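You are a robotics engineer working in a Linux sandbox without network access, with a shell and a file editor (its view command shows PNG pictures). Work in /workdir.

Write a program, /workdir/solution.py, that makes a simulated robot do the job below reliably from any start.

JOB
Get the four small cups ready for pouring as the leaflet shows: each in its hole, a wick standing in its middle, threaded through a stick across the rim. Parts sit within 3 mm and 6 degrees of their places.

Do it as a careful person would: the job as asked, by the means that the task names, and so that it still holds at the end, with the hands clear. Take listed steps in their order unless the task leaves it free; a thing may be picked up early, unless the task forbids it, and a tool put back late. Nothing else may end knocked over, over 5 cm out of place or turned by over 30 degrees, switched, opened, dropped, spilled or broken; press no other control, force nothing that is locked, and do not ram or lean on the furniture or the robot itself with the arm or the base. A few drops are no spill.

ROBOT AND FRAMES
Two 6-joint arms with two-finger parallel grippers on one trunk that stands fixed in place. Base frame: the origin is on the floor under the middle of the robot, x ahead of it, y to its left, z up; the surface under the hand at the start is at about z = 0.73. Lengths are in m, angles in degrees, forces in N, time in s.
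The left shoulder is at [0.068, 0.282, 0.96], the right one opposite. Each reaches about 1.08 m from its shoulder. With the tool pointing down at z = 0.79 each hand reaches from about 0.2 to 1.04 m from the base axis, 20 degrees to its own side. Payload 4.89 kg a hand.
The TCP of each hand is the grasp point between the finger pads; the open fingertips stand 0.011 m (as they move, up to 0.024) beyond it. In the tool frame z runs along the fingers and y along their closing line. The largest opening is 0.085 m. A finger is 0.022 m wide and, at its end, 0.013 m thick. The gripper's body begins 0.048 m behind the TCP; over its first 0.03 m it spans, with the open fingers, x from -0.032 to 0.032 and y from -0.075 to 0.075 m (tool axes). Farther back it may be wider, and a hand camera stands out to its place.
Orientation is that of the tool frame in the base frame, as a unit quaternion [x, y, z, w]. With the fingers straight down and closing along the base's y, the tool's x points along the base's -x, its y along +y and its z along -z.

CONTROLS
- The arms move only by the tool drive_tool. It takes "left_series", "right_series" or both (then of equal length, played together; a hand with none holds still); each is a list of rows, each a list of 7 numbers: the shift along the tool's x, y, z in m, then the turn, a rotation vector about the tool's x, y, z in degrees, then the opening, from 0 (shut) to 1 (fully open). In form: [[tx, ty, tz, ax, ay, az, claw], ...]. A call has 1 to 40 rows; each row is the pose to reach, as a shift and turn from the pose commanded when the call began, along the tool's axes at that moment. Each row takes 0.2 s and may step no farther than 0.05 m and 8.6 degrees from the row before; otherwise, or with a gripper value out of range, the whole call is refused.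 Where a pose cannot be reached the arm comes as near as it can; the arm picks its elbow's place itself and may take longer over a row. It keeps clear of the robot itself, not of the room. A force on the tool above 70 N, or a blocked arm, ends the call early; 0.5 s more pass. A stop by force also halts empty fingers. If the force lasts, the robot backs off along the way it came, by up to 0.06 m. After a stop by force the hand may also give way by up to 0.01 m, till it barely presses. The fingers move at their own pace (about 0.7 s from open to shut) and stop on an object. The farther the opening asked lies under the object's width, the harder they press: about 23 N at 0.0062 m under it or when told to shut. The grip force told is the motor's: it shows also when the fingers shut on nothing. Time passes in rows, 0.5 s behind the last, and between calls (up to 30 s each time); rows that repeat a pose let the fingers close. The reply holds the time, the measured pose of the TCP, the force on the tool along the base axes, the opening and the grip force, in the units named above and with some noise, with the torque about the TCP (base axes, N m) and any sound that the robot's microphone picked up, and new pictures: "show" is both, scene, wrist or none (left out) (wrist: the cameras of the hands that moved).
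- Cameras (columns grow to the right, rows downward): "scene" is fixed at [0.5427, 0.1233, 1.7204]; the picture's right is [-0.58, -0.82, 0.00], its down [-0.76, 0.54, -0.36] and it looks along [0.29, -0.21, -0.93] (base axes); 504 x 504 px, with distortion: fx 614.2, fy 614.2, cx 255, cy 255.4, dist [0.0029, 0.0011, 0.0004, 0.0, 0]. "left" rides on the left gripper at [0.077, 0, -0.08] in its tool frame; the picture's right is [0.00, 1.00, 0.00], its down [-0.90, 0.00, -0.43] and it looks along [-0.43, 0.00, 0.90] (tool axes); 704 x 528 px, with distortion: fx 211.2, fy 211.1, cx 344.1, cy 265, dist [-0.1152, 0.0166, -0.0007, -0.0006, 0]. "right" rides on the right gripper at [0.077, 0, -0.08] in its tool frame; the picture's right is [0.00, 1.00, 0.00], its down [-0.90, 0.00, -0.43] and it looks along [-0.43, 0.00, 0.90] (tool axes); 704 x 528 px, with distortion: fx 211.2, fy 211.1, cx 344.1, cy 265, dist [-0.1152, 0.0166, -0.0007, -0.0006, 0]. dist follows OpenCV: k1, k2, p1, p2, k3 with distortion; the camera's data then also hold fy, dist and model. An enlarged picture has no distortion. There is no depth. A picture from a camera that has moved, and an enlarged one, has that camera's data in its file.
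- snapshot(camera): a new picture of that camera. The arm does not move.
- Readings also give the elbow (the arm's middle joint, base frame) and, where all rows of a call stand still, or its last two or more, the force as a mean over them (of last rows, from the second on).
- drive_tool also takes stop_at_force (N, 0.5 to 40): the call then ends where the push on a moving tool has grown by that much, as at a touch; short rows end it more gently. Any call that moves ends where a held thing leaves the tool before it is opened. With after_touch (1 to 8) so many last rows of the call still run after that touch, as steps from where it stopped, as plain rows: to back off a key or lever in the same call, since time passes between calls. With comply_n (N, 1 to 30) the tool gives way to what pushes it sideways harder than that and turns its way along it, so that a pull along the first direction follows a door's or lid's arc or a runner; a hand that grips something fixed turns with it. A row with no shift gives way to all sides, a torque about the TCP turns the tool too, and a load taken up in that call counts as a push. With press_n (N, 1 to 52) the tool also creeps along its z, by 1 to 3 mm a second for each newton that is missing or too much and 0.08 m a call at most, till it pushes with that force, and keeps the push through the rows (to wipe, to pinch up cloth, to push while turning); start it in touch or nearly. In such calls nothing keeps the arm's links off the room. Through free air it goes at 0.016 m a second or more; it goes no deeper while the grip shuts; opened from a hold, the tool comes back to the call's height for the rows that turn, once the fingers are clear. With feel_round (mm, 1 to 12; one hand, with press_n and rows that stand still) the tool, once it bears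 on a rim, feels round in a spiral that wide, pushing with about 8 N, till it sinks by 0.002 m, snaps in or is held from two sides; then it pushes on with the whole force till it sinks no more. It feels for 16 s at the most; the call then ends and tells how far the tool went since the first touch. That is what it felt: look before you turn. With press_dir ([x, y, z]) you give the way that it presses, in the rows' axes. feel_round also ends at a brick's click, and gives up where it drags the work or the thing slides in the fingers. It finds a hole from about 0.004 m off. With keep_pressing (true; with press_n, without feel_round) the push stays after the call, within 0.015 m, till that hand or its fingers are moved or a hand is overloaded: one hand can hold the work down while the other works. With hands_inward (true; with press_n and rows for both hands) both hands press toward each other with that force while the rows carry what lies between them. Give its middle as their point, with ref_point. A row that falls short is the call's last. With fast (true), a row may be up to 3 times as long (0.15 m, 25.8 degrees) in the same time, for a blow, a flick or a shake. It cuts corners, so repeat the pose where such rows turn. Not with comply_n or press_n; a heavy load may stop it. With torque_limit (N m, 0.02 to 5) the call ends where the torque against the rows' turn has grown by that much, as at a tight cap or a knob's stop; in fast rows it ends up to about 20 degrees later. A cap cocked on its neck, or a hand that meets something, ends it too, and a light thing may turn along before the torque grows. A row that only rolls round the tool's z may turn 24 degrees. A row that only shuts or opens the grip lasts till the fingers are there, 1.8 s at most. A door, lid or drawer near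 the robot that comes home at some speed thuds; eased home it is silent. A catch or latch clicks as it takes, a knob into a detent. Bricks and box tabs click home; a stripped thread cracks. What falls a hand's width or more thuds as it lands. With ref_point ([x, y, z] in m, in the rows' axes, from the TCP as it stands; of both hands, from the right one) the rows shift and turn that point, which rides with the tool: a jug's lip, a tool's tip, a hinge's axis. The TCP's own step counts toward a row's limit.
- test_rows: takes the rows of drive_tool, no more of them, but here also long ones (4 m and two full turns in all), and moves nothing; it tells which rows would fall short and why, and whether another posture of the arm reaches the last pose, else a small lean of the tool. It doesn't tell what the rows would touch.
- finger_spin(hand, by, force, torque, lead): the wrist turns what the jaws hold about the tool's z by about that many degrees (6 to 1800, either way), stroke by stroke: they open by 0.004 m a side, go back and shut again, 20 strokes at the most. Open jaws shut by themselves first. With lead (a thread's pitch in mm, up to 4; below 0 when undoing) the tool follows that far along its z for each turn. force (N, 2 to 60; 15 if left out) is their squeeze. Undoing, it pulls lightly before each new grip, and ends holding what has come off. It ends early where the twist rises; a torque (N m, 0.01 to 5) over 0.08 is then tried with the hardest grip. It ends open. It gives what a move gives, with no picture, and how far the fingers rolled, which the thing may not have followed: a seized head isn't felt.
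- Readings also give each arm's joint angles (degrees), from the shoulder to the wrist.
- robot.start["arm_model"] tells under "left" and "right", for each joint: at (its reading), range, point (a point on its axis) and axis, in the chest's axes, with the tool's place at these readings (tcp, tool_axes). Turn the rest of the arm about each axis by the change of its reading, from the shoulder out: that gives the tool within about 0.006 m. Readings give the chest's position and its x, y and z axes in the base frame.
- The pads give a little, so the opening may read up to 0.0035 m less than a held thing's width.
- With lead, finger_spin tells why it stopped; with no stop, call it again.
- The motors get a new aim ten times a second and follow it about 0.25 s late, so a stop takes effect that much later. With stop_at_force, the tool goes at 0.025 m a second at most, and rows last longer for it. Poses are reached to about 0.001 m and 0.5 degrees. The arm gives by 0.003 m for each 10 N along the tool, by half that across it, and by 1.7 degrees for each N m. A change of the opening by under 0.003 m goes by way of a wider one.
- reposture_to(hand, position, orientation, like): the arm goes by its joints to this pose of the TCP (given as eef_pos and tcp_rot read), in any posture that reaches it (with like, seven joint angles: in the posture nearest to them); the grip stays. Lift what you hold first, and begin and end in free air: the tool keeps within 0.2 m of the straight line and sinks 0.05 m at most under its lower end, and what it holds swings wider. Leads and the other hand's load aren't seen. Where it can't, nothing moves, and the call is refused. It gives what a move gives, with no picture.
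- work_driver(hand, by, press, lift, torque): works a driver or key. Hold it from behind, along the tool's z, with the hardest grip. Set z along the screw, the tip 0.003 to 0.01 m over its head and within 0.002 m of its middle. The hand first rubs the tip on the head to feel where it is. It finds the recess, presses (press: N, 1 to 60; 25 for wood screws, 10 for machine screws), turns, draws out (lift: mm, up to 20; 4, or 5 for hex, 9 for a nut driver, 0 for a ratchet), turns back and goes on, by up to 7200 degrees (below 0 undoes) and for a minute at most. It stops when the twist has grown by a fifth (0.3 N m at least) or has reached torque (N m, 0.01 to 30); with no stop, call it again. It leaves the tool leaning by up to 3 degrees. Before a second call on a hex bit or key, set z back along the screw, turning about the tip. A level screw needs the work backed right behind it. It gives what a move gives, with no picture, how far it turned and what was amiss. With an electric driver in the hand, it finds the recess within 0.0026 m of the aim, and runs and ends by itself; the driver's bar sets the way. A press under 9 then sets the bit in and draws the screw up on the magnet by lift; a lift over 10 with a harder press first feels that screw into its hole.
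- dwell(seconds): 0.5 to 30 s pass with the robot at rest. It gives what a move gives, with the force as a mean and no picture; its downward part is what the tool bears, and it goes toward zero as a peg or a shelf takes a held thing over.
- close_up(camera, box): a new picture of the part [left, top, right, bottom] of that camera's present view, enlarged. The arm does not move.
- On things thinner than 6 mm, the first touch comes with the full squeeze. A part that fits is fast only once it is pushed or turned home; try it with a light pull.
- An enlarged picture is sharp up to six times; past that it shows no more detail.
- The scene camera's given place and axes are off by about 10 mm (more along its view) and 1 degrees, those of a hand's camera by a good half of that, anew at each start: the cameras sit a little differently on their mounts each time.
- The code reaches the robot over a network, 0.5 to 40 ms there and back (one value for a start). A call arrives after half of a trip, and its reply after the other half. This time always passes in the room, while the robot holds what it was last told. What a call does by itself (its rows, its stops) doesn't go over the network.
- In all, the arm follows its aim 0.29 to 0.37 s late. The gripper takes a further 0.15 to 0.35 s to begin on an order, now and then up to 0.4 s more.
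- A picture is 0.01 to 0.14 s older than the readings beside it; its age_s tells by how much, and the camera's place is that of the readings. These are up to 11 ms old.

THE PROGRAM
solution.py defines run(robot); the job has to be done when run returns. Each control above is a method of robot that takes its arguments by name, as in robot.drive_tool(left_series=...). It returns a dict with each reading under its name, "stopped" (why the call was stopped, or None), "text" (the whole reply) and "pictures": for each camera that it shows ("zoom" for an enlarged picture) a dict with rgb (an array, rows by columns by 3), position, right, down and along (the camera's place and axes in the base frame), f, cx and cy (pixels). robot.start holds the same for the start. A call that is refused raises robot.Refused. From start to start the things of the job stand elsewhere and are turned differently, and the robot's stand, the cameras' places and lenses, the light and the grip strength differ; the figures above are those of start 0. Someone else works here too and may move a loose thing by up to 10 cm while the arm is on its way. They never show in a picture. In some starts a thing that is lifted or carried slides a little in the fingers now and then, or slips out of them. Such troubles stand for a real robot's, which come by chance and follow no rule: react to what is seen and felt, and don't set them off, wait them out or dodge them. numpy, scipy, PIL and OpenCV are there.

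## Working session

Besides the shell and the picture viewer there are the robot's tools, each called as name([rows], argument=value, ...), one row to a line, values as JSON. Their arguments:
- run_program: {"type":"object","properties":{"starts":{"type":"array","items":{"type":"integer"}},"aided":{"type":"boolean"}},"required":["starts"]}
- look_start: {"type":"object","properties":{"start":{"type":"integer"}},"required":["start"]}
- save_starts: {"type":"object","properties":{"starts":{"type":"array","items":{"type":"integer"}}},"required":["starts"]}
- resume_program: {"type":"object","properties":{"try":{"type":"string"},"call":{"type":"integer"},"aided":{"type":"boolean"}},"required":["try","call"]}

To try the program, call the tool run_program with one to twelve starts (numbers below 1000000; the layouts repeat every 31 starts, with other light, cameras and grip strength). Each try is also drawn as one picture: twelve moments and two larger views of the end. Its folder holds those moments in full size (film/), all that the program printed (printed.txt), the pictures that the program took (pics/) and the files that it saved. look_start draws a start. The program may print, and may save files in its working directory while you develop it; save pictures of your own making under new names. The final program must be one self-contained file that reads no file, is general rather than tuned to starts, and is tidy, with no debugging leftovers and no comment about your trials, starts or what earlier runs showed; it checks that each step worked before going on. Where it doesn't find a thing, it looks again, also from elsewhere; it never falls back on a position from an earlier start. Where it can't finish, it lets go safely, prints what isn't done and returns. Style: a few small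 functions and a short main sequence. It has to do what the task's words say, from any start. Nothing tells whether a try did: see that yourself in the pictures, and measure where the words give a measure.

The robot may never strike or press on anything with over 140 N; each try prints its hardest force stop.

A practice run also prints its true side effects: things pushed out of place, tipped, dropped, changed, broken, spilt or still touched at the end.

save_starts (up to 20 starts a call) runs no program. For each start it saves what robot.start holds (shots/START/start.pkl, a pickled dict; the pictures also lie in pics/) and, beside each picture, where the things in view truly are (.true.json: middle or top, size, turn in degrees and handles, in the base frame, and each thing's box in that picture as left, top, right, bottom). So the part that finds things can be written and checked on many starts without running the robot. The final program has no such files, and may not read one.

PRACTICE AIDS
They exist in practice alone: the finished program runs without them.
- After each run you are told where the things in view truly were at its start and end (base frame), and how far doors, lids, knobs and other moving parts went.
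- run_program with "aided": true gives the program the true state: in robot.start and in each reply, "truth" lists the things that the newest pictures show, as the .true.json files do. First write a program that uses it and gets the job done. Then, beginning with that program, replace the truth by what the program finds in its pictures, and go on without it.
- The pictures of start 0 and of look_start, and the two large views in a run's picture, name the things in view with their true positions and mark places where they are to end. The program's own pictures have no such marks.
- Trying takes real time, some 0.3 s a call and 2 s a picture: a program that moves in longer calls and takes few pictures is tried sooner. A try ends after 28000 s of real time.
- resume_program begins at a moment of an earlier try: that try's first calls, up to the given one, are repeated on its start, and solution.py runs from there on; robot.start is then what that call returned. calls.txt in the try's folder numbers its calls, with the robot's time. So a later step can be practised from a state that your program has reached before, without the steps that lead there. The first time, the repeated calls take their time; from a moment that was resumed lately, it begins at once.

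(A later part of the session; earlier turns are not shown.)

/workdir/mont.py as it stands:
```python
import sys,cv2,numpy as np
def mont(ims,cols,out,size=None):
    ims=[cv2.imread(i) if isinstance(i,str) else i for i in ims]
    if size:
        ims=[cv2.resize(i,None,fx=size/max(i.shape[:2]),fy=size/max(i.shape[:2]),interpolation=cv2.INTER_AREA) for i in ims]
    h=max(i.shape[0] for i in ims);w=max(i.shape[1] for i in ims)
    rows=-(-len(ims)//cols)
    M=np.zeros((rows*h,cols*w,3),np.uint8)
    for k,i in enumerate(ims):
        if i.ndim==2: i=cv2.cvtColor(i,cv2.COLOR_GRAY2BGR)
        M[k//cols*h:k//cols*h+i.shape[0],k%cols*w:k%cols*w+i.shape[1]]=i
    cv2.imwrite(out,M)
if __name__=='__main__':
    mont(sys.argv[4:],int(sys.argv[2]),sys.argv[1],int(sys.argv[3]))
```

```bash
cd /workdir && cat src/50_bench.py src/60_plan.py
```

```text
# ---------------------------------------------------------------- the bench

CUP_ORDER = ("orange", "green", "blue", "yellow")
SURFACE_AT_START = 0.73
FREE_AIR = 0.127


class Bench:
    """What is known of the table and the things on it. A station holds the things placed at one hole."""

    def __init__(self, robot):
        self.hands = [Hand(robot, side) for side in ("left", "right")]
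        self.holder, self.board, self.leaflet = Holder(), Board(), Leaflet()
        self.loose, self.stations = [], [{} for _ in CUP_ORDER]
        self.at_work = None

    @property
    def table(self):
        return SURFACE_AT_START if self.holder.pose is None else self.holder.position[2] - Holder.height - Board.height

    @property
    def things(self):
        return self.loose + [thing for station in self.stations for thing in station.values()]

    def place_for(self, kind, index):
        """Where a kind of thing belongs at a station, given what stands there already."""
        seat, station = self.holder.pose @ Holder.holes[index] @ shift(z=-Holder.hole_depth), self.stations[index]
        if kind is Cup:
            return seat
        if kind is Wick:
            return placed(seat, np.r_[station[Cup].position[:2], seat[2, 3] + Cup.floor])
        tip = apply(station[Wick].pose, Wick.length * UP)
        return placed(seat, np.r_[tip[:2], seat[2, 3] + Cup.height + Stick.thickness / 2])

    def over_ground(self, points):
        return min(points[:, 2].min() - self.table, self.board.clearance(points).min())

    def room(self, tool, width, spared):
        """How much room the gripper has at a pose and on its way out of it. Fingertips may graze the ground."""
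        points = apply(tool, gripper_points(width))
        ground = min(self.over_ground(points + 0.004 * UP), 0.004 + 4 * self.over_ground(points))
        swept = (points + np.outer([0, 0.012, 0.03, 0.06], way_out(tool))[:, None]).reshape(-1, 3)
        swept = swept[swept[:, 2] < self.table + FREE_AIR]
        near = [thing for thing in self.things if thing not in spared and apart(thing.pose, tool) < 0.2]
        return min(ground, self.leaflet.clearance(points).min() - 0.004,
                   *(thing.clearance(swept).min(initial=1.0) for thing in [self.holder, *near]))

    def raised(self, tool, outline, direction=None):
        """A tool pose drawn back until an outline that rides on it hangs in the free air above all things."""
        direction = way_out(tool) if direction is None else direction
        lack = self.table + FREE_AIR - (outline @ tool[2, :3] + tool[2, 3]).min()
        return shift(*direction * max(lack, 0) / direction[2]) @ tool

    def leaflet_gap(self, hand, tool):
        return 1.0 if self.leaflet.pose is None else self.leaflet.clearance(apply(tool, hand.outline)).min()

    def travel(self, hand, goal, width=None):
        """Take a hand through the free air to a pose, once the other hand is out of the way."""
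        if self.at_work not in (None, hand):
            self.park(self.at_work)
        self.at_work, start = hand, self.raised(hand.pose, hand.outline)
        way = [self.raised(pose, hand.outline, UP) for pose in straight_way(start, goal, 0.038)]
        way = [shift(x=-1.3 * max(0.015 - self.leaflet_gap(hand, pose), 0)) @ pose for pose in way[:-1]]
        hand.move(start, *way, goal, width=width)

    def park(self, hand):
        self.at_work = None
        self.travel(hand, shift(0.5, 0, 0.06) @ placed(tool_frame(), SHOULDERS[hand.side]))
        self.at_work = None

    def go_and_look(self, hand, target, distance, points, yaw=0.0, pitch=0.0):
        """A view of points from a pose that shows a target clear of the fingers, swung forward as need be."""
        for swing in np.arange(pitch, 50, 4):
            tool = tool_frame(yaw, swing)
            sight = (tool @ turn(y=-12))[:3, 2]
            tool = placed(tool, target - distance * sight - (tool @ CAMERA_MOUNT)[:3, 3])
            tool = self.raised(tool, hand.outline, -sight)
            if hand.reaches(tool) and self.leaflet_gap(hand, tool) > 0.015:
                self.travel(hand, tool)
                return hand.photograph(points)
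        raise Setback(f"the {hand.side} hand finds no place to look from")

    def screened(self, view, thing):
        """The view without what other things hide of a thing."""
        view = copy.copy(view)
        if view.hand.load not in (None, thing):
            view.hide(apply(view.tool @ view.hand.load_in_tool, view.hand.load.hull), 0.002)
        middle = thing.body.mean(axis=0)
        for other in self.things:
            if isinstance(other, Cup) and other is not thing and middle[2] < other.body[:, 2].max():
                if other.clearance(middle[None])[0] < 0:
                    view.hide(other.body, 0.0005, other.mouth)
                elif np.linalg.norm(other.body.mean(axis=0) - view.eye) < np.linalg.norm(middle - view.eye):
                    view.hide(other.body, 0.001)
        return view


# ---------------------------------------------------------------- looking round

def find_holder(bench):
    """Look for the holder from where the hands are, and then from elsewhere."""
    area = Area((0.75, 0, SURFACE_AT_START + Board.height + Holder.height), (0.3, 0.5), 0.002)
    for attempt, hand in enumerate(bench.hands * 3):
        if attempt >= 2:
            side = np.sign(SHOULDERS[hand.side][1])
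            bench.travel(hand, shift(0.62, side * (0.3 - 0.05 * attempt), 1.05) @ tool_frame())
        view = hand.photograph(area.centre + block(0.2, 0.35, 0, 0))
        starts = match_outline(view, bench.holder, area, np.arange(-90, 90, 3), 3)
        share, pose = best_fit(bench.holder, starts, [view], 0.006, slack=(0.02, 0.02, 0.02, 0.03, 0.03, 0.3))
        if share > 0.3:
            bench.holder.pose = shift(*view.onto_level(pose[:3, 3], area.centre[2])) @ turn(z=heading(pose[:3, 0]))
            return
    raise Setback("the holder was not found")


def sweep(bench, hand, reach=0.0):
    """Views of the hand's half of the table, from above and slanting ones."""
    side, views = np.sign(SHOULDERS[hand.side][1]), {}
    middle = np.r_[bench.holder.position[:2], bench.table]
    for name, ahead, pitch, order in (("above", 0.06 - reach, 0, 1), ("slanting", 0.16, 26, -1)):
        targets = [middle + [ahead, side * (aside + reach), 0] for aside in (0.05, 0.2, 0.35)[::order]]
        views[name] = [bench.go_and_look(hand, target, 0.31, target + block(0.19, 0.2, 0, 0), 0, pitch)
                       for target in targets]
    return views


def get_bearings(bench):
    """Find the holder, calibrate both cameras on it and take stock of the table."""
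    find_holder(bench)
    holder, sweeps = bench.holder, []
    bench.park(bench.hands[1])
    for hand in bench.hands:
        side = np.sign(SHOULDERS[hand.side][1])
        target = holder.position + [0, side * 0.04, 0]
        views = [bench.go_and_look(hand, target, 0.22, target + block(0.06, 0.15, 0, 0), yaw, pitch)
                 for yaw, pitch in ((-60 * side, 10), (0, 30), (45 * side, -10))]
        holder.pose = calibrate(hand, holder, views)
        hand.calibrated = True
        sweeps.append(sweep(bench, hand))
        holder.pose = calibrate(hand, holder, views + sweeps[-1]["above"], 0.001)
        if support(holder, holder.pose, views) < 0.3:
            raise Setback(f"the {hand.side} camera could not be calibrated")
    take_stock(bench, sweeps)


def take_stock(bench, sweeps):
    """Find the board, the leaflet and all loose things in the sweeps of both hands."""
    above, slanting = ([view for views in sweeps for view in views[name]] for name in ("above", "slanting"))
    views = above + slanting
    area = Area(np.r_[bench.holder.position[:2] + [0.08, 0], bench.table], (0.27, 0.58), 0.001)
    for thing, lookouts, rise in ((bench.board, above[::3], Board.height), (bench.leaflet, slanting[2::3], 0.003)):
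        share, pose = find_level(thing, lookouts, views, area.raised(rise), 0.004)
        if share > 0.25:
            thing.pose = pose
        elif thing.pose is None:
            raise Setback(f"the {type(thing).__name__.lower()} was not found")
    settled = [thing for station in bench.stations for thing in station.values()]
    found = [find_cup(colour, views, area) for colour, station in zip(CUP_ORDER, bench.stations) if Cup not in station]
    found = [cup for cup in found if cup] + find_wicks(views, area) + find_sticks(above, views, area)
    bench.loose = [thing for thing in found
                   if not any(type(other) is type(thing) and apart(other.pose, thing.pose) < 0.01 for other in settled)]
    for thing in bench.loose:
        let_rest(bench, thing)


def survey(bench, reach=0.0):
    take_stock(bench, [sweep(bench, hand, reach) for hand in bench.hands])


def let_rest(bench, thing):
    """Take out of a measured pose the small tilt and gap that a thing at rest on the ground cannot have."""
    if angle_between(thing.pose[:3, 2], UP) < 3:
        thing.pose = shift(*thing.position) @ turn(z=heading(thing.pose[:3, 0]))
    gap = bench.over_ground(thing.body)
    if abs(gap) < 0.003:
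        thing.pose = shift(z=-gap) @ thing.pose


def look_closely(bench, hand, thing, yaw=None, pitch=8.0):
    """Two near views of a thing, from its left and from its right."""
    yaw = hand.facing(thing.position) if yaw is None else yaw
    middle, across = thing.body.mean(axis=0), 0.04 * turn(z=yaw)[:3, 1]
    frame = (thing.body[:, None] + block(0.02, 0.02, 0, 0)).reshape(-1, 3)
    nearer = 1 if (hand.pose[:3, 3] - middle) @ across > 0 else -1
    return [bench.go_and_look(hand, middle + side * across, 0.19, frame, yaw, pitch) for side in (nearer, -nearer)]


def relocate(bench, thing, views, slack=FREE):
    """Measure a thing that is about where it was believed to be, and tell whether it is there."""
    views = [bench.screened(view, thing) for view in views]
    share, pose = best_fit(thing, [thing.pose @ jolt for jolt in thing.jolts], views, 0.003, thing.plain, slack=slack)
    if share > thing.doubtful:
        thing.pose = pose
    return share > thing.doubtful


# ---------------------------------------------------------------- planning

Plan = namedtuple("Plan", "cost hand thing grip start goal station")


def stance(bench, hand, thing, pose, grip):
    """The best spin of a thing at a pose for a hand to hold it with a grip, as (cost, spun pose)."""
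    options = []
    for spin in thing.spins:
        tool = pose @ spin @ grip.tool
        if tool[2, 2] < -0.5 and abs(tool[2, 1]) < 0.4 and hand.reaches(tool):
            options.append((abs(yaw_and_lean(tool)[0] - hand.facing(tool[:3, 3])) / 150, pose @ spin, tool))
    best = np.inf, None
    outline = np.r_[gripper_points(grip.opening), apply(inverse(grip.tool), thing.hull)]
    underlay = [other for other in bench.things if isinstance(thing, Stick) and isinstance(other, Cup)
                and apart(other.pose, pose) < 0.02 and pose[2, 3] > other.body[:, 2].max()]
    for twist, spun, tool in sorted(options, key=lambda option: option[0]):
        if twist + 0.7 < best[0] and hand.reaches(bench.raised(tool, outline)):
            room = bench.room(tool, grip.opening, [thing, *underlay])
            if room > 0.0008 and twist + 0.003 / room < best[0]:
                best = twist + 0.003 / room, spun
    return best


def direct_plan(bench, thing, goal, station=None, limit=np.inf):
    """The cheapest way to carry a thing to a goal in one grip, or None."""
    best = None
    for grip in sorted(thing.grips, key=lambda grip: grip.cost):
        for hand in bench.hands:
            if grip.cost + 1.5 < limit:
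                start_cost, start = stance(bench, hand, thing, thing.pose, grip)
                goal_cost, end = stance(bench, hand, thing, goal, grip) if start is not None else (np.inf, None)
                if grip.cost + start_cost + goal_cost < limit:
                    limit = grip.cost + start_cost + goal_cost
                    best = Plan(limit, hand, thing, grip, start, end, station)
    return best


def resting_places(bench, thing):
    """Free poses on the board, or on the table before it, in which a thing rests; the nearest come first."""
    poses = []
    for (x, level), y in itertools.product(((0.055, 0), (-0.17, -Board.height)), np.arange(-0.15, 0.26, 0.08)):
        for attitude in thing.attitudes:
            hull = apply(attitude, thing.hull)
            offset = [x, y, level] - np.r_[hull.mean(axis=0)[:2], hull[:, 2].min()]
            pose = bench.board.pose @ shift(*offset) @ attitude
            others = [bench.holder, *(other for other in bench.things if other is not thing)]
            if all(other.clearance(apply(pose, thing.hull)).min() > 0.012 for other in others):
                poses.append(pose)
    return sorted(poses, key=lambda pose: apart(pose, thing.pose))


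def holds_at(bench, thing, pose):
    """The best few ways to hold a thing at a pose, as (cost, hand, grip, spun pose)."""
    found = []
    for grip in sorted(thing.grips, key=lambda grip: grip.cost):
        for hand in bench.hands:
            if sum(option[1] is hand for option in found) < 8:
                cost, spun = stance(bench, hand, thing, pose, grip)
                found += [(grip.cost + cost, hand, grip, spun)] if spun is not None else []
    return sorted(found, key=lambda option: option[0])


def relay_plan(bench, thing, goal):
    """The cheapest way to put a thing down where a new grip can take it to the goal, or None."""
    firsts, seconds, best = holds_at(bench, thing, thing.pose), holds_at(bench, thing, goal), None
    for rest in resting_places(bench, thing) if firsts and seconds else []:
        onward = next((cost + more for cost, hand, grip, _ in seconds
                       for more in [stance(bench, hand, thing, rest, grip)[0]] if more < np.inf), np.inf)
        for cost, hand, grip, start in firsts:
            if cost + onward + 0.7 < (best.cost if best else np.inf):
                more, end = stance(bench, hand, thing, rest, grip)
                total = cost + more + onward + apart(rest, thing.pose) + apart(rest, goal)
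                if total < (best.cost if best else np.inf):
                    best = Plan(total, hand, thing, grip, start, end, None)
    return best


def candidates(bench, kind):
    """The loose things of a kind, each with the station that it is meant for."""
    empty = [index for index, station in enumerate(bench.stations) if kind not in station]
    things = [thing for thing in bench.loose if isinstance(thing, kind)]
    if kind is Cup or not things:
        return [(thing, CUP_ORDER.index(thing.colour)) for thing in things]
    farthest = max(empty, key=lambda index: sum(apart(bench.place_for(kind, index), thing.pose) for thing in things))
    return [(thing, farthest) for thing in things]


def next_plan(bench, pairs):
    """The best next move for any of the things, each paired with its station, or None."""
    best = None
    for thing, index in pairs:
        best = direct_plan(bench, thing, bench.place_for(type(thing), index), index, best.cost if best else 9) or best
    for thing, index in pairs:
        best = best or relay_plan(bench, thing, bench.place_for(type(thing), index))
    return best
```

```bash
cd /workdir && cat src/70_do.py dev.py dv.py
```

```text
# ---------------------------------------------------------------- handling

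def pick(bench, plan):
    hand, thing, grip = plan.hand, plan.thing, plan.grip
    tool = plan.start @ grip.tool
    out = way_out(tool)
    bench.travel(hand, bench.raised(tool, gripper_points(grip.opening)), grip.opening)
    near = shift(*0.026 * out) @ tool
    if hand.feel_towards(near):
        raise Setback(f"the way to the {thing.name} is blocked")
    hand.settle(near, 0.0008)
    on_ground = bench.over_ground(apply(tool, hand.outline)) < 0.0015
    if hand.feel_towards(shift(*0.004 * out) @ tool) or (
            hand.feel_towards(shift(*-0.003 * on_ground * out) @ tool, 0.001) and hand.pose[2, 3] > tool[2, 3] + 0.003):
        raise Setback(f"the fingers met something beside the {thing.name}")
    hand.set_width(grip.squeeze)
    if not hand.pinches:
        hand.set_width(grip.opening)
        raise Setback(f"the fingers missed the {thing.name}")
    in_tool = inverse(hand.pose) @ plan.start
    hand.load, hand.load_in_tool, hand.grip = thing, shift(y=-in_tool[1, 3]) @ in_tool, grip
    bench.loose.remove(thing)
    hand.move(shift(*0.015 * out) @ hand.pose, bench.raised(hand.pose, hand.outline))


def check_load(bench, hand, points):
    """Measure how the held thing sits in the fingers, in a view that also takes in the points."""
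    thing = hand.load
    thing.pose = hand.pose @ hand.load_in_tool
    if isinstance(thing, Cup):
        thing.narrowing = min(hand.width / thing.firm_width, 1.0)
    frame = (thing.body[:, None] + block(0.008, 0.008, 0, 0)).reshape(-1, 3)
    view = hand.photograph(np.r_[frame, points])
    if not (hand.pinches and relocate(bench, thing, [view], thing.held_slack)):
        raise Setback(f"the {thing.name} is not in the fingers as it was")
    hand.load_in_tool = inverse(view.tool) @ thing.pose
    return view


def aim(bench, hand, goal, index):
    """Measure the held thing and its place in one view; gives the goal and the tool's pose for it."""
    station = bench.stations[index] if index is not None else {}
    kind, cup = type(hand.load), station.get(Cup)
    view = check_load(bench, hand, cup.body if kind is Wick and cup else np.zeros((0, 3)))
    if kind is Wick and cup and not relocate(bench, cup, [view], UPRIGHT):
        raise Setback(f"the {cup.name} is no longer in its hole")
    if index is not None:
        goal = placed(goal, bench.place_for(kind, index)[:3, 3])
    tool = goal @ inverse(hand.load_in_tool)
    if kind is Stick:
        overhang = apply(goal, Stick.hull)[:, 2].min() - apply(tool, hand.outline)[:, 2].min()
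        tool = shift(z=overhang + 0.0005) @ tool
    return tool


def put(bench, hand, goal, index=None):
    """Set the held thing down at a goal, which may be its place at a station."""
    thing = hand.load
    entry, last_stop, deepest = (shift(z=height) for height in thing.stops)
    tool = goal @ inverse(hand.load_in_tool)
    if isinstance(thing, Stick) and index is not None:
        wick, (yaw, lean) = bench.stations[index][Wick], yaw_and_lean(tool)
        if not relocate(bench, wick, look_closely(bench, hand, wick, yaw, max(-lean[1], 0)), STANDING):
            raise Setback("a wick no longer stands in its cup")
        tool = placed(goal, bench.place_for(Stick, index)[:3, 3]) @ inverse(hand.load_in_tool)
    bench.travel(hand, bench.raised(tool, hand.outline, UP))
    tool = aim(bench, hand, goal, index)
    for _ in range(4):
        if hand.feel_towards(entry @ tool):
            raise Setback(f"the way down for the {thing.name} is blocked")
        tool = aim(bench, hand, goal, index)
        if np.abs(rotation_vector(inverse(hand.pose) @ tool)).max() > 2 or apart(hand.pose, tool) > 0.003:
            continue
        if not hand.feel_towards(last_stop @ tool):
            hand.settle(last_stop @ tool, 0.0005)
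            hand.feel_towards(deepest @ tool, 0.0015)
        if hand.pose[2, 3] < tool[2, 3] + 0.012:
            return release(bench, hand)
        hand.move(placed(hand.pose, np.r_[hand.pose[:2, 3], (entry @ tool)[2, 3]]))
    raise Setback(f"the {thing.name} does not go into its place")


def release(bench, hand):
    thing, hand.load = hand.load, None
    thing.pose, thing.narrowing = hand.pose @ hand.load_in_tool, 1.0
    bench.loose.append(thing)
    hand.set_width(hand.grip.opening)
    hand.move(shift(*0.015 * way_out(hand.pose)) @ hand.pose, bench.raised(hand.pose, hand.outline))


def let_go(bench):
    """Bring the hands into free air, after setting down in a free place what they hold."""
    for hand in bench.hands:
        hand.move(bench.raised(hand.pose, hand.outline))
        if hand.load is not None and hand.pinches:
            grip = hand.grip._replace(tool=inverse(hand.load_in_tool))
            hand.load.pose = hand.pose @ hand.load_in_tool
            for rest in resting_places(bench, hand.load):
                spun = stance(bench, hand, hand.load, rest, grip)[1]
                if spun is not None:
                    bench.travel(hand, bench.raised(spun @ grip.tool, hand.outline, UP))
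                    hand.feel_towards(shift(z=-0.005) @ spun @ grip.tool)
                    release(bench, hand)
                    break
        if hand.load is not None:
            hand.load = None
            hand.set_width(hand.grip.opening)


# ---------------------------------------------------------------- the job

def sits_right(bench, thing, index):
    """Whether a measured thing is in its place at a station, with some margin."""
    seat, goal = bench.place_for(Cup, index), bench.place_for(type(thing), index)
    middle = apply(thing.pose, thing.hull.mean(axis=0))
    twist = wrapped(heading(thing.pose[:3, 0]) - heading(goal[:3, 0]), 180) if isinstance(thing, Stick) else 0
    return (np.linalg.norm((middle - seat[:3, 3])[:2]) < 0.0025 and abs(thing.position[2] - goal[2, 3]) < 0.003
            and angle_between(thing.pose[:3, 2], UP) < 4 and abs(twist) < 4.5)


def advance(bench, kind):
    """Bring one loose thing of a kind to its place, or a step nearer to it."""
    pairs = candidates(bench, kind)
    plan = next_plan(bench, pairs)
    if plan is None:
        raise Setback(f"no {kind.__name__.lower()} is found that can be taken")
    thing = plan.thing
    if not relocate(bench, thing, look_closely(bench, plan.hand, thing), thing.slack):
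        raise Setback(f"the {thing.name} is no longer where it was")
    let_rest(bench, thing)
    plan = next_plan(bench, [pair for pair in pairs if pair[0] is thing])
    if plan is None:
        return
    pick(bench, plan)
    put(bench, plan.hand, plan.goal, plan.station)
    if not relocate(bench, thing, look_closely(bench, plan.hand, thing, pitch=0), thing.slack):
        raise Setback(f"the {thing.name} did not stay where it was put")
    if plan.station is not None and sits_right(bench, thing, plan.station):
        bench.loose.remove(thing)
        bench.stations[plan.station][kind] = thing


def complete_step(bench, kind):
    """Place the things of a kind at all stations."""
    for _ in range(16):
        if all(kind in station for station in bench.stations):
            return
        try:
            advance(bench, kind)
        except Setback as setback:
            print(f"Looking again: {setback}.")
            let_go(bench)
            survey(bench)
    raise Setback(f"not every {kind.__name__.lower()} could be placed")


def run(robot):
    bench = Bench(robot)
    try:
        get_bearings(bench)
        for kind in (Cup, Wick, Stick):
            complete_step(bench, kind)
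    except Setback as setback:
        print(f"Giving up: {setback}.")
        let_go(bench)
    for hand in bench.hands:
        bench.park(hand)
    for colour, station in zip(CUP_ORDER, bench.stations):
        for kind in (Cup, Wick, Stick):
            if kind not in station:
                print(f"Not done: the {kind.__name__.lower()} at the {colour} cup's hole.")


# ================================================================ development wrapper
import pickle, time, traceback
np.set_printoptions(precision=1, suppress=True, linewidth=200)
_run = run
DEV = dict(log=[], truth=[], bench=None, t0=time.time(), calls=0)
def pp(T): return '(%.1f %.1f %.1f y%.1f t%.1f)' % (*T[:3, 3] * 1000, heading(T[:3, 0]), angle_between(T[:3, 2], UP))
def true_of(thing):
    key = {Cup: 'paper cup', Wick: 'wick', Stick: 'stick', Holder: 'holder', Board: 'board', Leaflet: 'leaflet'}[type(thing)]
    c = apply(thing.pose, {Cup: 0.031, Wick: 0.045, Holder: -0.014}.get(type(thing), 0) * UP)
    T = [t for t in DEV['truth'] if key in t['name']]
    if not T: return ''
    t = min(T, key=lambda t: np.linalg.norm(c - t['centre']))
    return 'err %s true y%s t%s' % ((c - t['centre']) * 1000, t['yaw'], t['tilt'])
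class Spy:
    def __init__(s, robot): s.robot = robot
    def __getattr__(s, k): return getattr(s.robot, k)
    def close_up(s, **k):
        s.last = s.robot.close_up(**k)
        DEV['now'] = s.last.get('truth', [])
        DEV['truth'] = DEV['now'] + ([t for t in DEV['truth'] if not any(u['name'] == t['name'] and np.linalg.norm(np.subtract(u['centre'], t['centre'])) < 0.002 for u in DEV['now'])] if DEV.get('keep') else [])
        return s.last
    def drive_tool(s, **k):
        r = s.robot.drive_tool(**k); DEV['calls'] += 1; DEV['clock'] = r['clock']
        DEV['n'] = DEV.get('n', 0) + 1
        if r['stopped']:
            side = 'left' if 'left_series' in k else 'right'
            print('      stop:', str(r['stopped'])[:90], np.array(r[side + '_eef_pos']) * 1000, r[side + '_wrist_force'])
        extra = [l for l in r['text'].splitlines() if 'sound' in l.lower() or 'short' in l.lower() or 'reach' in l.lower()]
        if extra: print('      text:', ' | '.join(extra)[:200])
        return r
_photo = Hand.photograph
def photograph(s, points):
    v = _photo(s, points); DEV['calls'] += 1
    p = dict(s.robot.last['pictures']['zoom']); p['jpg'] = cv2.imencode('.png', p.pop('rgb'))[1]
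    v.index = len(DEV['log'])
    DEV['log'].append(dict(side=s.side, pic=p, tool=v.tool, width=s.width, truth=DEV['now'], mount=s.mount_error, call=DEV['calls'], name=''))
    return v
Hand.photograph = photograph
def traced(name, before=None, after=None):
    f = globals()[name]
    def g(*a, **k):
        if before: before(*a, **k)
        t = time.process_time(); r = f(*a, **k); DEV['dt'] = time.process_time() - t
        if after: after(r, *a, **k)
        return r
    globals()[name] = g
def _bf(r, thing, *a, **k): DEV['share'] = r[0]
traced('best_fit', after=_bf)
def _rel(r, bench, thing, views, *a):
    held = any(h.load is thing for h in bench.hands)
    h = views[0].hand
    extra = ''
    if held:
        d = inverse(views[0].tool) @ thing.pose
        extra = ' in-hand change %s %s w%.1f' % ((d - h.load_in_tool)[:3, 3] * 1000, rotation_vector(d @ inverse(h.load_in_tool)), h.width * 1000)
    print('    see', 'held' if held else '', thing.name, [v.index for v in views], r, '%.2f' % DEV['share'], pp(thing.pose), true_of(thing) + extra)
    for v in views: DEV['log'][v.index].setdefault('fits', []).append((type(thing).__name__, thing.pose, getattr(thing, 'narrowing', 1)))
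traced('relocate', after=_rel)
traced('find_level', after=lambda r, thing, *a, **k: print('  level', type(thing).__name__, '%.2f' % r[0], pp(r[1])))
traced('find_holder', after=lambda r, b: print('  holder %.2f' % DEV['share'], pp(b.holder.pose)))
traced('calibrate', after=lambda r, h, H, V, *a: print('  cal', h.side, pp(r), '%.2f' % support(H, r, V), h.mount_error[:3, 3] * 1000, rotation_vector(h.mount_error)))
def _stock(r, b, sweeps):
    print('  stock %.0fs' % DEV['dt'], 'views', sweeps[0]['above'][0].index, true_of(b.leaflet))
    for t in b.loose: print('    ', t.name, pp(t.pose), true_of(t))
    DEV['keep'] = False
traced('take_stock', after=_stock)
traced('sweep', before=lambda *a, **k: DEV.update(keep=True))
def _plan(p, b, pairs):
    if p is None: print('  plan none %.0fs' % DEV['dt']); return
    g = p.grip; y, l = yaw_and_lean(p.start @ g.tool); y2, l2 = yaw_and_lean(p.goal @ g.tool)
    print('  plan %.0fs c%.1f' % (DEV['dt'], p.cost), p.hand.side, p.thing.name, pp(p.start), '->', p.station if p.station is not None else pp(p.goal), 'grip', g.tool[:3, 3] * 1000, 'open %.0f' % (g.opening * 1000), 'yaw/lean %.0f %.0f -> %.0f %.0f' % (y, np.linalg.norm(l), y2, np.linalg.norm(l2)), 'call', DEV['calls'])
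traced('next_plan', after=_plan)
traced('pick', after=lambda r, b, p: print('    picked w%.1f f%.1f' % (p.hand.width * 1000, p.hand.reply[p.hand.side + '_gripper_force']), 'vs plan', (inverse(p.hand.load_in_tool) - p.grip.tool)[:3, 3] * 1000))
def _aim(r, *a): DEV['aim'] = r
traced('aim', after=_aim)
traced('release', before=lambda b, h: print('    release at', (h.pose - DEV.get('aim', h.pose))[:3, 3] * 1000, 'f', h.reply[h.side + '_wrist_force']))
traced('sits_right', after=lambda r, b, t, i: print('  => %s %d %s' % (t.name, i, r), (t.pose - b.place_for(Cup, i))[:2, 3] * 1000))
def run(robot):
    try:
        _run(Spy(robot))
    except Exception:
        traceback.print_exc(); print(traceback.format_exc())
    pickle.dump(DEV['log'], open('log.pkl', 'wb'))
    print('real %.0f cpu %.0f clock %.0f calls %d pictures %d' % (time.time() - DEV['t0'], time.process_time(), DEV['clock'], DEV['calls'], len(DEV['log'])))
import glob,pickle,time,sys
exec(compile(''.join(open(f).read() for f in sorted(glob.glob('/workdir/src/*.py'))),'src','exec'))
from mont import mont
np.set_printoptions(precision=2,suppress=True,linewidth=170)
class FH:
    def __init__(s,side): s.side=side;s.mount_error=np.eye(4);s.calibrated=True;s.width=0.085;s.load=None
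    reaches=Hand.reaches;facing=Hand.facing
class Log:
    def __init__(s,run):
        s.L=pickle.load(open(glob.glob(f'/workdir/runs/{run}/log.pkl')[0],'rb'));s.hands={k:FH(k) for k in('left','right')}
        for e in s.L: s.hands[e['side']].mount_error=e['mount']
    def __len__(s): return len(s.L)
    def __getitem__(s,k):
        if isinstance(k,slice): return [s[i] for i in range(*k.indices(len(s.L)))]
        e=s.L[k];h=s.hands[e['side']];h.width=e['width'];p=dict(e['pic']);p['rgb']=cv2.imdecode(p['jpg'],1)
        v=View(p,h,e['tool']);v.e=e;v.rgb=p['rgb'];v.index=k;return v
def fits(v):
    out=[]
    for n,P,w in v.e.get('fits',[]):
        t=Cup('blue',P) if n=='Cup' else globals()[n](P);t.narrowing=w;out.append(t)
    return out
def draw(v,things=None,s=1,crop=False,mask=True):
    things=fits(v) if things is None else things
    im=cv2.resize(v.rgb[:,:,::-1],None,fx=s,fy=s,interpolation=cv2.INTER_CUBIC).copy();A=[]
    if mask:
        for c in cv2.findContours(v.clear,cv2.RETR_LIST,cv2.CHAIN_APPROX_SIMPLE)[0]: cv2.polylines(im,[(c*s).astype(np.int32)],True,(255,255,0),1)
    for t in things:
        P=apply(t.pose,t.edges(apply(inverse(t.pose),v.eye))[0]);U=(v.pixels(P)+.5)*s-.5;A.append(U)
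        for u in U:
            if abs(u).max()<1e4: cv2.circle(im,tuple(int(round(a*16)) for a in u),18,(255,0,0),-1,cv2.LINE_AA,4)
    if crop and A:
        A=np.vstack(A);a=np.clip(A.min(0)-25,0,None).astype(int);b=np.clip(A.max(0)+25,30,None).astype(int);c=im[a[1]:b[1],a[0]:b[0]]
        if c.size: im=c.copy()
    cv2.putText(im,str(v.index),(5,25),0,0.9,(255,0,255),2)
    return im
def pp(T): return '%.1f %.1f %.1f yaw %.2f tilt %.1f'%(*T[:3,3]*1000,heading(T[:3,0]),angle_between(T[:3,2],UP))
def bench_of(L):
    b=Bench.__new__(Bench);b.hands=list(L.hands.values());b.holder,b.board,b.leaflet=Holder(),Board(),Leaflet();b.loose=[];b.stations=[{} for _ in range(4)];b.at_work=None
    c=[t['centre'] for e in L.L for t in e['truth'] if 'holder' in t['name']]
    if c: b.holder.pose=shift(*c[0][:2],0.767)
    return b
def sweeps(L,k,k2=None):
    k2=k+9 if k2 is None else k2
    return [dict(above=L[a:a+3],slanting=L[a+3:a+6]) for a in(k,k2)]
if __name__=='__main__':
    L=Log(sys.argv[1]);ks=[int(k) for a in sys.argv[4:] for k in (range(*map(int,a.split(':'))) if ':' in a else [a])]
    mont([draw(L[k]) for k in ks],int(sys.argv[2]),'/workdir/v/a.png',int(sys.argv[3]))
```

View /workdir/start0/pics/000_scene.png

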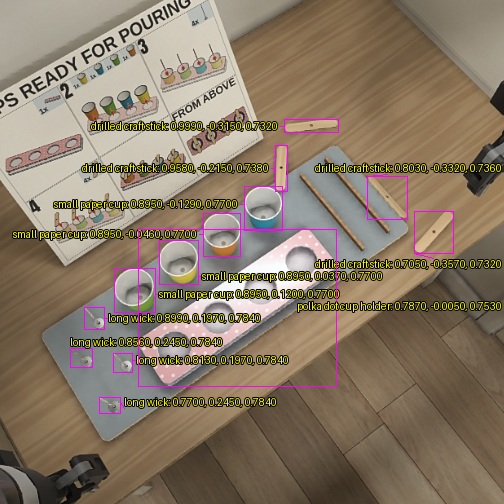

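```bash
cd /workdir && ls runs runs/009_start6 runs/009_start6/film && cut -c1-220 runs/009_start6/printed.txt | grep -v "plan 0s" | head -150
```

```text
runs:
002_start1
004_start18
005_start22
006_start22
007_start0
007_start10
007_start17
007_start6
008_start17
008_start6
009_start22
009_start6
010_start22
010_start6

runs/009_start6:
calls.txt
film
film.png
log.pkl
pics
printed.txt
solution.py

runs/009_start6/film:
00_0s.png
01_24s.png
02_51s.png
03_111s.png
04_142s.png
05_185s.png
06_220s.png
07_274s.png
08_341s.png
09_426s.png
10_527s.png
11_622s.png
  holder 0.74 (735.5 -101.7 767.0 y0.4 t0.0)
  cal left (737.0 -104.7 767.0 y-0.0 t0.0) 0.71 [ 1.4  5.9 -8.4] [ 0.3 -0.4 -0. ]
  cal left (737.1 -104.7 767.1 y0.1 t0.0) 0.70 [ 1.1  6.4 -8.5] [ 0.4 -0.3 -0.1]
  cal right (736.8 -105.1 767.2 y-0.0 t0.0) 0.70 [-4.3 -0.6 -4.8] [-0.2 -0.3  0.2]
  cal right (736.8 -105.1 767.2 y0.0 t0.0) 0.71 [-4.3 -0.3 -4.8] [-0.1 -0.3  0.2]
  level Board 0.61 (785.1 -119.9 739.2 y0.0 t0.0)
  level Leaflet 0.59 (971.7 -80.0 733.2 y-1.8 t0.0)
  stock 45s views 5 err [ -94.3    4.  -129.8] true y-92.0 t0
     orange cup (845.1 -146.3 739.2 y0.1 t0.0) err [ 0.1 -0.3  0.2] true y0.0 t0
     green cup (845.2 19.9 739.2 y-0.0 t0.0) err [ 0.2 -0.1  0.2] true y40.0 t0
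     blue cup (888.4 -241.9 739.2 y-0.0 t0.0) err [0.4 0.1 0.2] true y-17.0 t0
     yellow cup (886.3 -68.8 739.2 y0.0 t0.0) err [0.3 0.2 0.2] true y10.0 t0
     wick (719.9 145.3 739.2 y0.0 t0.0) err [-0.1  0.3  0.2] true y0.0 t0
     wick (763.0 97.5 739.2 y-0.0 t0.0) err [-0.   0.5  0.2] true y0.0 t0
     wick (806.0 145.7 739.2 y-0.0 t0.0) err [-0.   0.7  0.2] true y0.0 t0
     wick (849.2 97.5 739.2 y0.0 t0.0) err [0.2 0.5 0.2] true y0.0 t0
     stick (712.8 -360.1 752.7 y-90.0 t0.0) err [-0.2 -0.1  0.7] true y-90.0 t0
     stick (684.6 -347.2 740.7 y81.3 t0.0) err [-0.4 -0.2  0.7] true y81.0 t0
     stick (859.2 -437.9 739.2 y66.4 t8.7) err [0.2 0.1 0.2] true y66.0 t9
     stick (949.9 -360.5 731.7 y49.3 t0.0) err [-0.1 -0.5 -0.3] true y-130.0 t0
    see  orange cup [20, 21] True 0.75 (845.1 -146.5 739.0 y0.1 t0.1) err [ 0.  -0.5 -0. ] true y0.0 t0
    picked w52.8 f2.5 vs plan [-0.1 -0.5 -0.1]
    see held orange cup [22] True 0.75 (738.2 20.4 855.5 y27.9 t0.8) err [ 0.8  0.3 -1.5] true y15.0 t0 in-hand change [-1.7 -0.6  1.1] [ 0.  -0.8  1.9] w52.8
    see held orange cup [23] True 0.67 (737.5 19.2 778.1 y29.8 t0.4) err [ 0.7  0.2 -0.9] true y17.0 t1 in-hand change [ 0.8  0.  -0.4] [0.  0.4 0.1] w52.8
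      stop: stopped in row 7 (right hand): the force on the tool changed by as much as was asked; the  [736.5  19.1 809.1] [-0.3, 0.0, -0.3]
    release at [ 0.1  0.  -0.8] f [-0.3, 0.0, -0.3]
    see  orange cup [24, 25] True 0.71 (736.2 19.8 747.6 y30.2 t0.6) err [0.3 0.5 0.6] true y17.0 t0
  => orange cup 0 True [-0.6  0.4]
    see  green cup [26, 27] True 0.85 (845.2 19.7 739.2 y-0.0 t0.1) err [ 0.2 -0.3  0.2] true y40.0 t0
    picked w52.7 f2.1 vs plan [ 0.1 -0.4  0.6]
    see held green cup [28] True 0.85 (736.6 -65.7 859.0 y-30.5 t0.3) err [-0.5  0.4  2. ] true y46.0 t0 in-hand change [-0.1  0.1 -1.6] [-0.2 -0.2  0.6] w52.2
    see held green cup [29] True 0.85 (738.8 -63.8 777.2 y-30.2 t0.3) err [-0.3  0.2  2.2] true y46.0 t0 in-hand change [ 0.  0. -0.] [-0.1 -0.   0.2] w52.2
      stop: stopped in row 6 (left hand): the force on the tool changed by as much as was asked; the c [737.1 -64.  809.3] [-0.8, -0.8, -0.1]
    release at [ 0.1 -0.1  1. ] f [-0.8, -0.8, -0.1]
    see  green cup [30, 31] True 0.74 (738.8 -63.7 747.2 y-30.3 t1.1) err [1.2 0.1 0.2] true y47.0 t0
  => green cup 1 True [ 1.9 -0.1]
    see  blue cup [32, 33] True 0.78 (888.0 -242.2 739.4 y-0.0 t0.2) err [-0.1 -0.2  0.4] true y-17.0 t0
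    picked w52.9 f1.9 vs plan [ 0.4 -0.2  0.5]
    see held blue cup [34] True 0.75 (738.3 -146.1 856.4 y27.8 t1.2) err [ 0.9  0.4 -0.6] true y-2.0 t0 in-hand change [-1.8 -0.2  0.5] [-0.  -1.1  2.2] w52.9
    see held blue cup [35] True 0.69 (737.9 -146.7 776.9 y28.6 t0.2) err [ 0.8  0.4 -1.1] true y0.0 t1 in-hand change [-0.2 -0.1  0.6] [ 0.1 -0.   1.1] w52.9
      stop: stopped in row 8 (right hand): the force on the tool changed by as much as was asked; the  [ 736.6 -147.1  809.9] [0.4, -0.2, -0.6]
    release at [ 0.1 -0.2 -1. ] f [0.4, -0.2, -0.6]
    see  blue cup [36, 37] True 0.61 (736.0 -147.8 747.3 y30.1 t0.4) err [0.  0.4 0.3] true y2.0 t0
  => blue cup 2 True [-0.8 -1.2]
    see  yellow cup [38, 39] True 0.80 (886.0 -69.0 739.4 y0.0 t0.1) err [-0.1  0.1  0.4] true y10.0 t0
      stop: stopped in row 3 (right hand): the held thing left the tool; the commanded pose is now the [885.8 -69.8 801.2] [-0.1, -0.1, 0.6]
    picked w52.9 f2.6 vs plan [-0.6  0.1 -0. ]
    see held yellow cup [40] True 0.70 (737.7 -229.5 858.4 y28.7 t0.3) err [0.6 0.3 0.4] true y9.0 t1 in-hand change [-0.4  0.   0.1] [ 0.1 -0.2  1.4] w52.9
    see held yellow cup [41] True 0.69 (736.3 -228.9 776.0 y30.7 t0.6) err [0.6 0.3 0. ] true y11.0 t1 in-hand change [0.  0.3 0.7] [-0.2  0.3 -0.5] w52.9
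      stop: stopped in row 8 (right hand): the force on the tool changed by as much as was asked; the  [ 735.4 -229.9  809.4] [-0.4, 0.4, 0.1]
    release at [-0.5  0.3 -0.6] f [-0.4, 0.4, 0.1]
    see  yellow cup [42, 43] True 0.69 (736.1 -229.4 747.0 y30.1 t0.2) err [ 0.1 -0.3  0. ] true y10.0 t0
  => yellow cup 3 True [-0.7  0.2]
    see  wick [44, 45] True 0.65 (719.5 145.1 740.5 y-0.0 t0.3) err [-0.6 -0.1  1.5] true y0.0 t0
    picked w2.5 f16.3 vs plan [ 0.1  0.2 -0.4]
    see held wick [46] True 0.72 (735.0 -228.7 857.1 y15.1 t0.3) err [0.1 0.1 0.1] true y-30.0 t0 in-hand change [ 0.  0. -0.] [0.  0.3 0.1] w2.5
    see  yellow cup [46] True 0.69 (736.1 -229.7 747.0 y30.1 t0.2) err [ 0.  -0.6  0. ] true y10.0 t0
    see held wick [47] True 0.77 (735.5 -230.0 817.7 y14.7 t0.7) err [ 0.9  0.3 -0.3] true y-30.0 t0 in-hand change [-0.   0.1  0.4] [-0.1  0.5  0. ] w2.5
    see  yellow cup [47] True 0.73 (736.1 -229.5 747.0 y30.1 t0.2) err [ 0.  -0.5  0. ] true y10.0 t0
      stop: stopped in row 7 (right hand): the force on the tool changed by as much as was asked; the  [ 735.  -230.5  841.9] [0.0, -0.5, 0.7]
    release at [ 0.  -0.8 -0.4] f [0.0, -0.5, 0.7]
    see  wick [48, 49] True 0.75 (736.1 -230.3 752.3 y15.1 t0.1) err [ 0.1 -0.3  0.3] true y-30.0 t0
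  => wick 3 True [-0.8 -0.7]
    see  wick [50, 51] True 0.78 (763.0 97.5 739.9 y0.0 t0.2) err [-0.   0.4  0.9] true y0.0 t0
    picked w2.6 f15.8 vs plan [ 0.8 -0.   0.4]
    see held wick [52] True 0.90 (733.9 -148.6 857.7 y-45.1 t0.9) err [0.6 0.5 0.7] true y-16.0 t0 in-hand change [-0.4  0.1 -0.2] [ 0.4  0.3 -0. ] w2.6
    see  blue cup [52] True 0.77 (736.5 -147.5 747.3 y30.1 t0.4) err [0.5 0.7 0.3] true y2.0 t0
    see held wick [53] True 0.90 (737.1 -147.3 818.8 y-45.1 t0.2) err [ 0.2  0.5 -0.2] true y-17.0 t0 in-hand change [-0.1  0.   0.1] [-0.1  0.1 -0. ] w2.6
    see  blue cup [53] True 0.82 (736.3 -147.6 747.3 y30.1 t0.4) err [0.3 0.7 0.3] true y2.0 t0
      stop: stopped in row 8 (left hand): the force on the tool changed by as much as was asked; the c [ 735.3 -147.8  842.6] [0.6, 0.3, 0.4]
    release at [-0.4 -0.1  0. ] f [0.6, 0.3, 0.4]
    see  wick [54, 55] True 0.83 (735.7 -146.9 750.7 y-45.1 t0.1) err [ 0.8  0.  -1.3] true y-18.0 t0
  => wick 2 True [-1.2 -0.3]
    see  wick [56, 57] True 0.75 (806.0 145.7 739.5 y0.0 t0.2) err [0.1 0.6 0.5] true y0.0 t0
    picked w2.2 f15.6 vs plan [ 0.3 -0.4 -0.7]
    see held wick [58] True 0.86 (737.3 -64.9 856.7 y-30.3 t0.8) err [0.9 0.1 0.7] true y-14.0 t0 in-hand change [-0.4  0.1 -0.2] [0.2 0.3 0. ] w2.2
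    see  green cup [58] True 0.76 (738.6 -63.4 747.2 y-30.3 t1.1) err [1.  0.4 0.2] true y47.0 t0
    see held wick [59] True 0.86 (739.6 -62.7 818.0 y-29.9 t0.2) err [0.4 0.2 0. ] true y-13.0 t1 in-hand change [-0.1  0.   0.2] [-0.1  0.1  0.1] w2.2
    see  green cup [59] True 0.76 (738.6 -63.7 747.2 y-30.3 t1.1) err [1.1 0.2 0.2] true y47.0 t0
      stop: stopped in row 8 (left hand): the force on the tool changed by as much as was asked; the c [737.5 -64.5 841.4] [0.2, 0.4, 0.7]
    release at [ 0.1 -0.7 -0.2] f [0.2, 0.4, 0.7]
    see  wick [60, 61] True 0.87 (738.3 -63.0 752.8 y-30.4 t0.1) err [0.2 0.9 0.8] true y-12.0 t0
  => wick 1 True [1.5 0.6]
    see  wick [62, 63] True 0.75 (848.9 97.9 739.6 y-0.0 t0.2) err [-0.1  0.7  0.6] true y0.0 t0
    picked w2.3 f15.9 vs plan [0.1 0.1 0.2]
    see held wick [64] True 0.82 (737.1 20.4 856.3 y-30.1 t0.7) err [-0.2 -0.1  0.3] true y-14.0 t0 in-hand change [-0.2  0.5 -0.1] [-0.3  0.2 -0.1] w2.3
    see  orange cup [64] True 0.71 (736.4 19.6 747.6 y30.2 t0.6) err [0.5 0.3 0.6] true y17.0 t0
    see held wick [65] True 0.83 (735.7 18.7 818.2 y-30.0 t0.7) err [ 1.2 -0.1  0.2] true y-14.0 t1 in-hand change [-0.2 -0.2  0.3] [ 0.3  0.3 -0.1] w2.3
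    see  orange cup [65] True 0.74 (736.5 20.0 747.6 y30.2 t0.6) err [0.6 0.7 0.6] true y17.0 t0
      stop: stopped in row 9 (left hand): the force on the tool changed by as much as was asked; the c [735.4  20.  842.2] [0.8, 0.3, 0.6]
    release at [ 0.1 -0.3 -0.6] f [0.8, 0.3, 0.6]
    see  wick [66, 67] True 0.86 (736.5 19.7 751.6 y-30.0 t0.2) err [ 0.5  0.5 -0.4] true y-12.0 t0
  => wick 0 True [-0.3  0.3]
    see  stick [68, 69] True 0.91 (713.0 -360.1 752.1 y-89.9 t0.8) err [-0.  -0.1  0.1] true y-90.0 t0
    picked w17.9 f18.8 vs plan [-0.1 -0.2  0.3]
    see  wick [70, 71] True 0.78 (736.0 19.3 751.2 y-30.0 t0.1) err [ 0.   0.3 -0.8] true y-12.0 t0
    see held stick [72] True 0.46 (736.8 17.6 859.3 y0.1 t0.9) err [ 0.8 -0.4 -0.7] true y-179.0 t1 in-hand change [-0.7  0.1  1. ] [-0.4 -0.7  0.2] w17.9
    see held stick [73] True 0.45 (735.9 19.8 857.5 y0.5 t0.4) err [ 0.9 -0.2 -1.5] true y-179.0 t0 in-hand change [-0.5 -0.2  0.6] [ 0.1 -0.1 -0.4] w17.9
    release at [-0.4  0.2  0.6] f [-0.4, 0.2, 0.8]
    see  stick [74, 75] True 0.71 (734.8 19.4 811.0 y0.2 t2.8) err [-0.2 -0.6 -0. ] true y-180.0 t0
  => stick 0 True [-2.  0.]
    see  stick [76, 77] True 0.90 (949.3 -360.4 731.8 y49.4 t1.8) err [-0.7 -0.4 -0.2] true y-130.0 t0
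      stop: stopped in row 7 (right hand): the force on the tool changed by as much as was asked; the  [ 949.2 -360.3  753.9] [0.5, 0.4, 1.3]
    picked w18.1 f17.8 vs plan [-0.1 -0.   0.2]
    see  wick [78, 79] True 0.79 (738.5 -64.0 750.6 y-30.4 t0.2) err [ 0.4  0.1 -1.4] true y-12.0 t0
    see held stick [80] True 0.52 (737.9 -64.4 859.6 y-0.5 t0.8) err [-0.1 -0.4 -0.4] true y180.0 t0 in-hand change [-0.1 -0.   0. ] [0.7 0.1 0.2] w18.1
    see held stick [81] True 0.48 (739.6 -63.4 854.2 y0.4 t0.5) err [ 0.6 -0.4 -0.8] true y-179.0 t1 in-hand change [-1.1 -0.   1.4] [ 0.3 -0.6 -0.3] w18.1
    release at [0.1 0.2 0.2] f [-0.1, -0.3, 0.2]
    see  stick [82, 83] True 0.74 (737.3 -63.7 810.7 y0.1 t1.8) err [ 0.3  0.3 -0.3] true y180.0 t0
  => stick 1 True [ 0.5 -0.1]
    see  stick [84, 85] True 0.91 (859.1 -437.8 738.0 y65.8 t8.2) err [ 0.1  0.2 -1. ] true y66.0 t9
      stop: stopped in row 8 (right hand): the force on the tool changed by as much as was asked; the  [ 859.  -440.4  760.4] [-0.5, -0.8, -0.4]
    picked w18.0 f18.1 vs plan [ 0.4 -0.   0.2]
    see  wick [86, 87] True 0.76 (735.2 -147.0 751.1 y-45.1 t0.2) err [-0.7 -0.1 -0.9] true y-18.0 t0
    see held stick [88] True 0.47 (736.3 -148.3 858.7 y0.1 t1.2) err [ 0.3 -0.3 -1.3] true y0.0 t1 in-hand change [-0.9 -0.1  1. ] [ 0.4 -1.3 -0.1] w18.0
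    see held stick [89] True 0.42 (734.6 -147.3 856.3 y-0.1 t1.5) err [-0.4 -0.3  0.3] true y0.0 t0 in-hand change [ 0.7  0.1 -1.5] [-1.   1.3  0.1] w18.0
    release at [0.3 1.1 0.2] f [-0.4, 0.0, 0.5]
    see  stick [90, 91] True 0.65 (735.6 -146.2 810.3 y0.8 t2.3) err [-0.4 -0.2 -0.7] true y1.0 t0
  => stick 2 True [-1.3  0.4]
    see  stick [92, 93] True 0.93 (685.1 -346.9 739.3 y81.4 t1.0) err [ 0.1  0.1 -0.7] true y81.0 t0
      stop: stopped in row 7 (right hand): the force on the tool changed by as much as was asked; the  [ 683.9 -354.1  763.8] [0.4, -0.5, 0.8]
    picked w18.2 f18.0 vs plan [ 0.3  0.1 -0.1]
    see  wick [94, 95] True 0.78 (736.1 -230.6 751.6 y15.1 t0.1) err [ 0.2 -0.6 -0.4] true y-30.0 t0
    see held stick [96] True 0.42 (736.2 -230.3 861.0 y0.4 t2.0) err [ 0.2 -0.3  1. ] true y0.0 t3 in-hand change [ 0.4 -0.3 -1.1] [ 0.1  1.8 -0.6] w18.2
    see held stick [97] True 0.41 (735.6 -230.1 858.0 y0.1 t0.3) err [-0.4 -0.1  2. ] true y0.0 t4 in-hand change [ 0.1  0.1 -0.2] [0.1 0.  0.4] w18.2
    release at [ 0.  -0.2  0.4] f [-0.2, -0.9, -0.3]
    see  stick [98, 99] True 0.64 (735.8 -230.7 811.5 y0.7 t2.7) err [-1.2 -0.7  0.5] true y1.0 t0
  => stick 3 True [-1.1 -1.1]
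real 891 cpu 75 clock 622 calls 354 pictures 100
```

```bash
cd /workdir && python3 dv.py 009_start6 3 600 72 73 81 89 96 97 && cat mont.py && cat runs/009_start6/calls.txt | head -40 | cut -c1-160
```

```text
import sys,cv2,numpy as np
def mont(ims,cols,out,size=None):
    ims=[cv2.imread(i) if isinstance(i,str) else i for i in ims]
    if size:
        ims=[cv2.resize(i,None,fx=size/max(i.shape[:2]),fy=size/max(i.shape[:2]),interpolation=cv2.INTER_AREA) for i in ims]
    h=max(i.shape[0] for i in ims);w=max(i.shape[1] for i in ims)
    rows=-(-len(ims)//cols)
    M=np.zeros((rows*h,cols*w,3),np.uint8)
    for k,i in enumerate(ims):
        if i.ndim==2: i=cv2.cvtColor(i,cv2.COLOR_GRAY2BGR)
        M[k//cols*h:k//cols*h+i.shape[0],k%cols*w:k%cols*w+i.shape[1]]=i
    cv2.imwrite(out,M)
if __name__=='__main__':
    mont(sys.argv[4:],int(sys.argv[2]),sys.argv[1],int(sys.argv[3]))
1 0.1 s close_up
2 1.9 s close_up
3 5.8 s drive_tool
4 9.0 s drive_tool
5 9.0 s close_up
6 12.1 s drive_tool
7 12.1 s close_up
8 14.9 s drive_tool
9 14.9 s close_up
10 17.9 s drive_tool
11 17.9 s close_up
12 20.0 s drive_tool
13 20.0 s close_up
14 22.1 s drive_tool
15 22.1 s close_up
16 24.2 s drive_tool
17 24.2 s close_up
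18 26.3 s drive_tool
19 26.3 s close_up
20 28.4 s drive_tool
21 28.4 s close_up
22 33.0 s drive_tool
23 36.2 s drive_tool
24 36.2 s close_up
25 39.3 s drive_tool
26 39.3 s close_up
27 42.2 s drive_tool
28 42.2 s close_up
29 45.1 s drive_tool
30 45.1 s close_up
31 47.2 s drive_tool
32 47.2 s close_up
33 49.3 s drive_tool
34 49.3 s close_up
35 51.4 s drive_tool
36 51.4 s close_up
37 53.5 s drive_tool
38 53.5 s close_up
39 55.5 s drive_tool
40 55.6 s close_up
```

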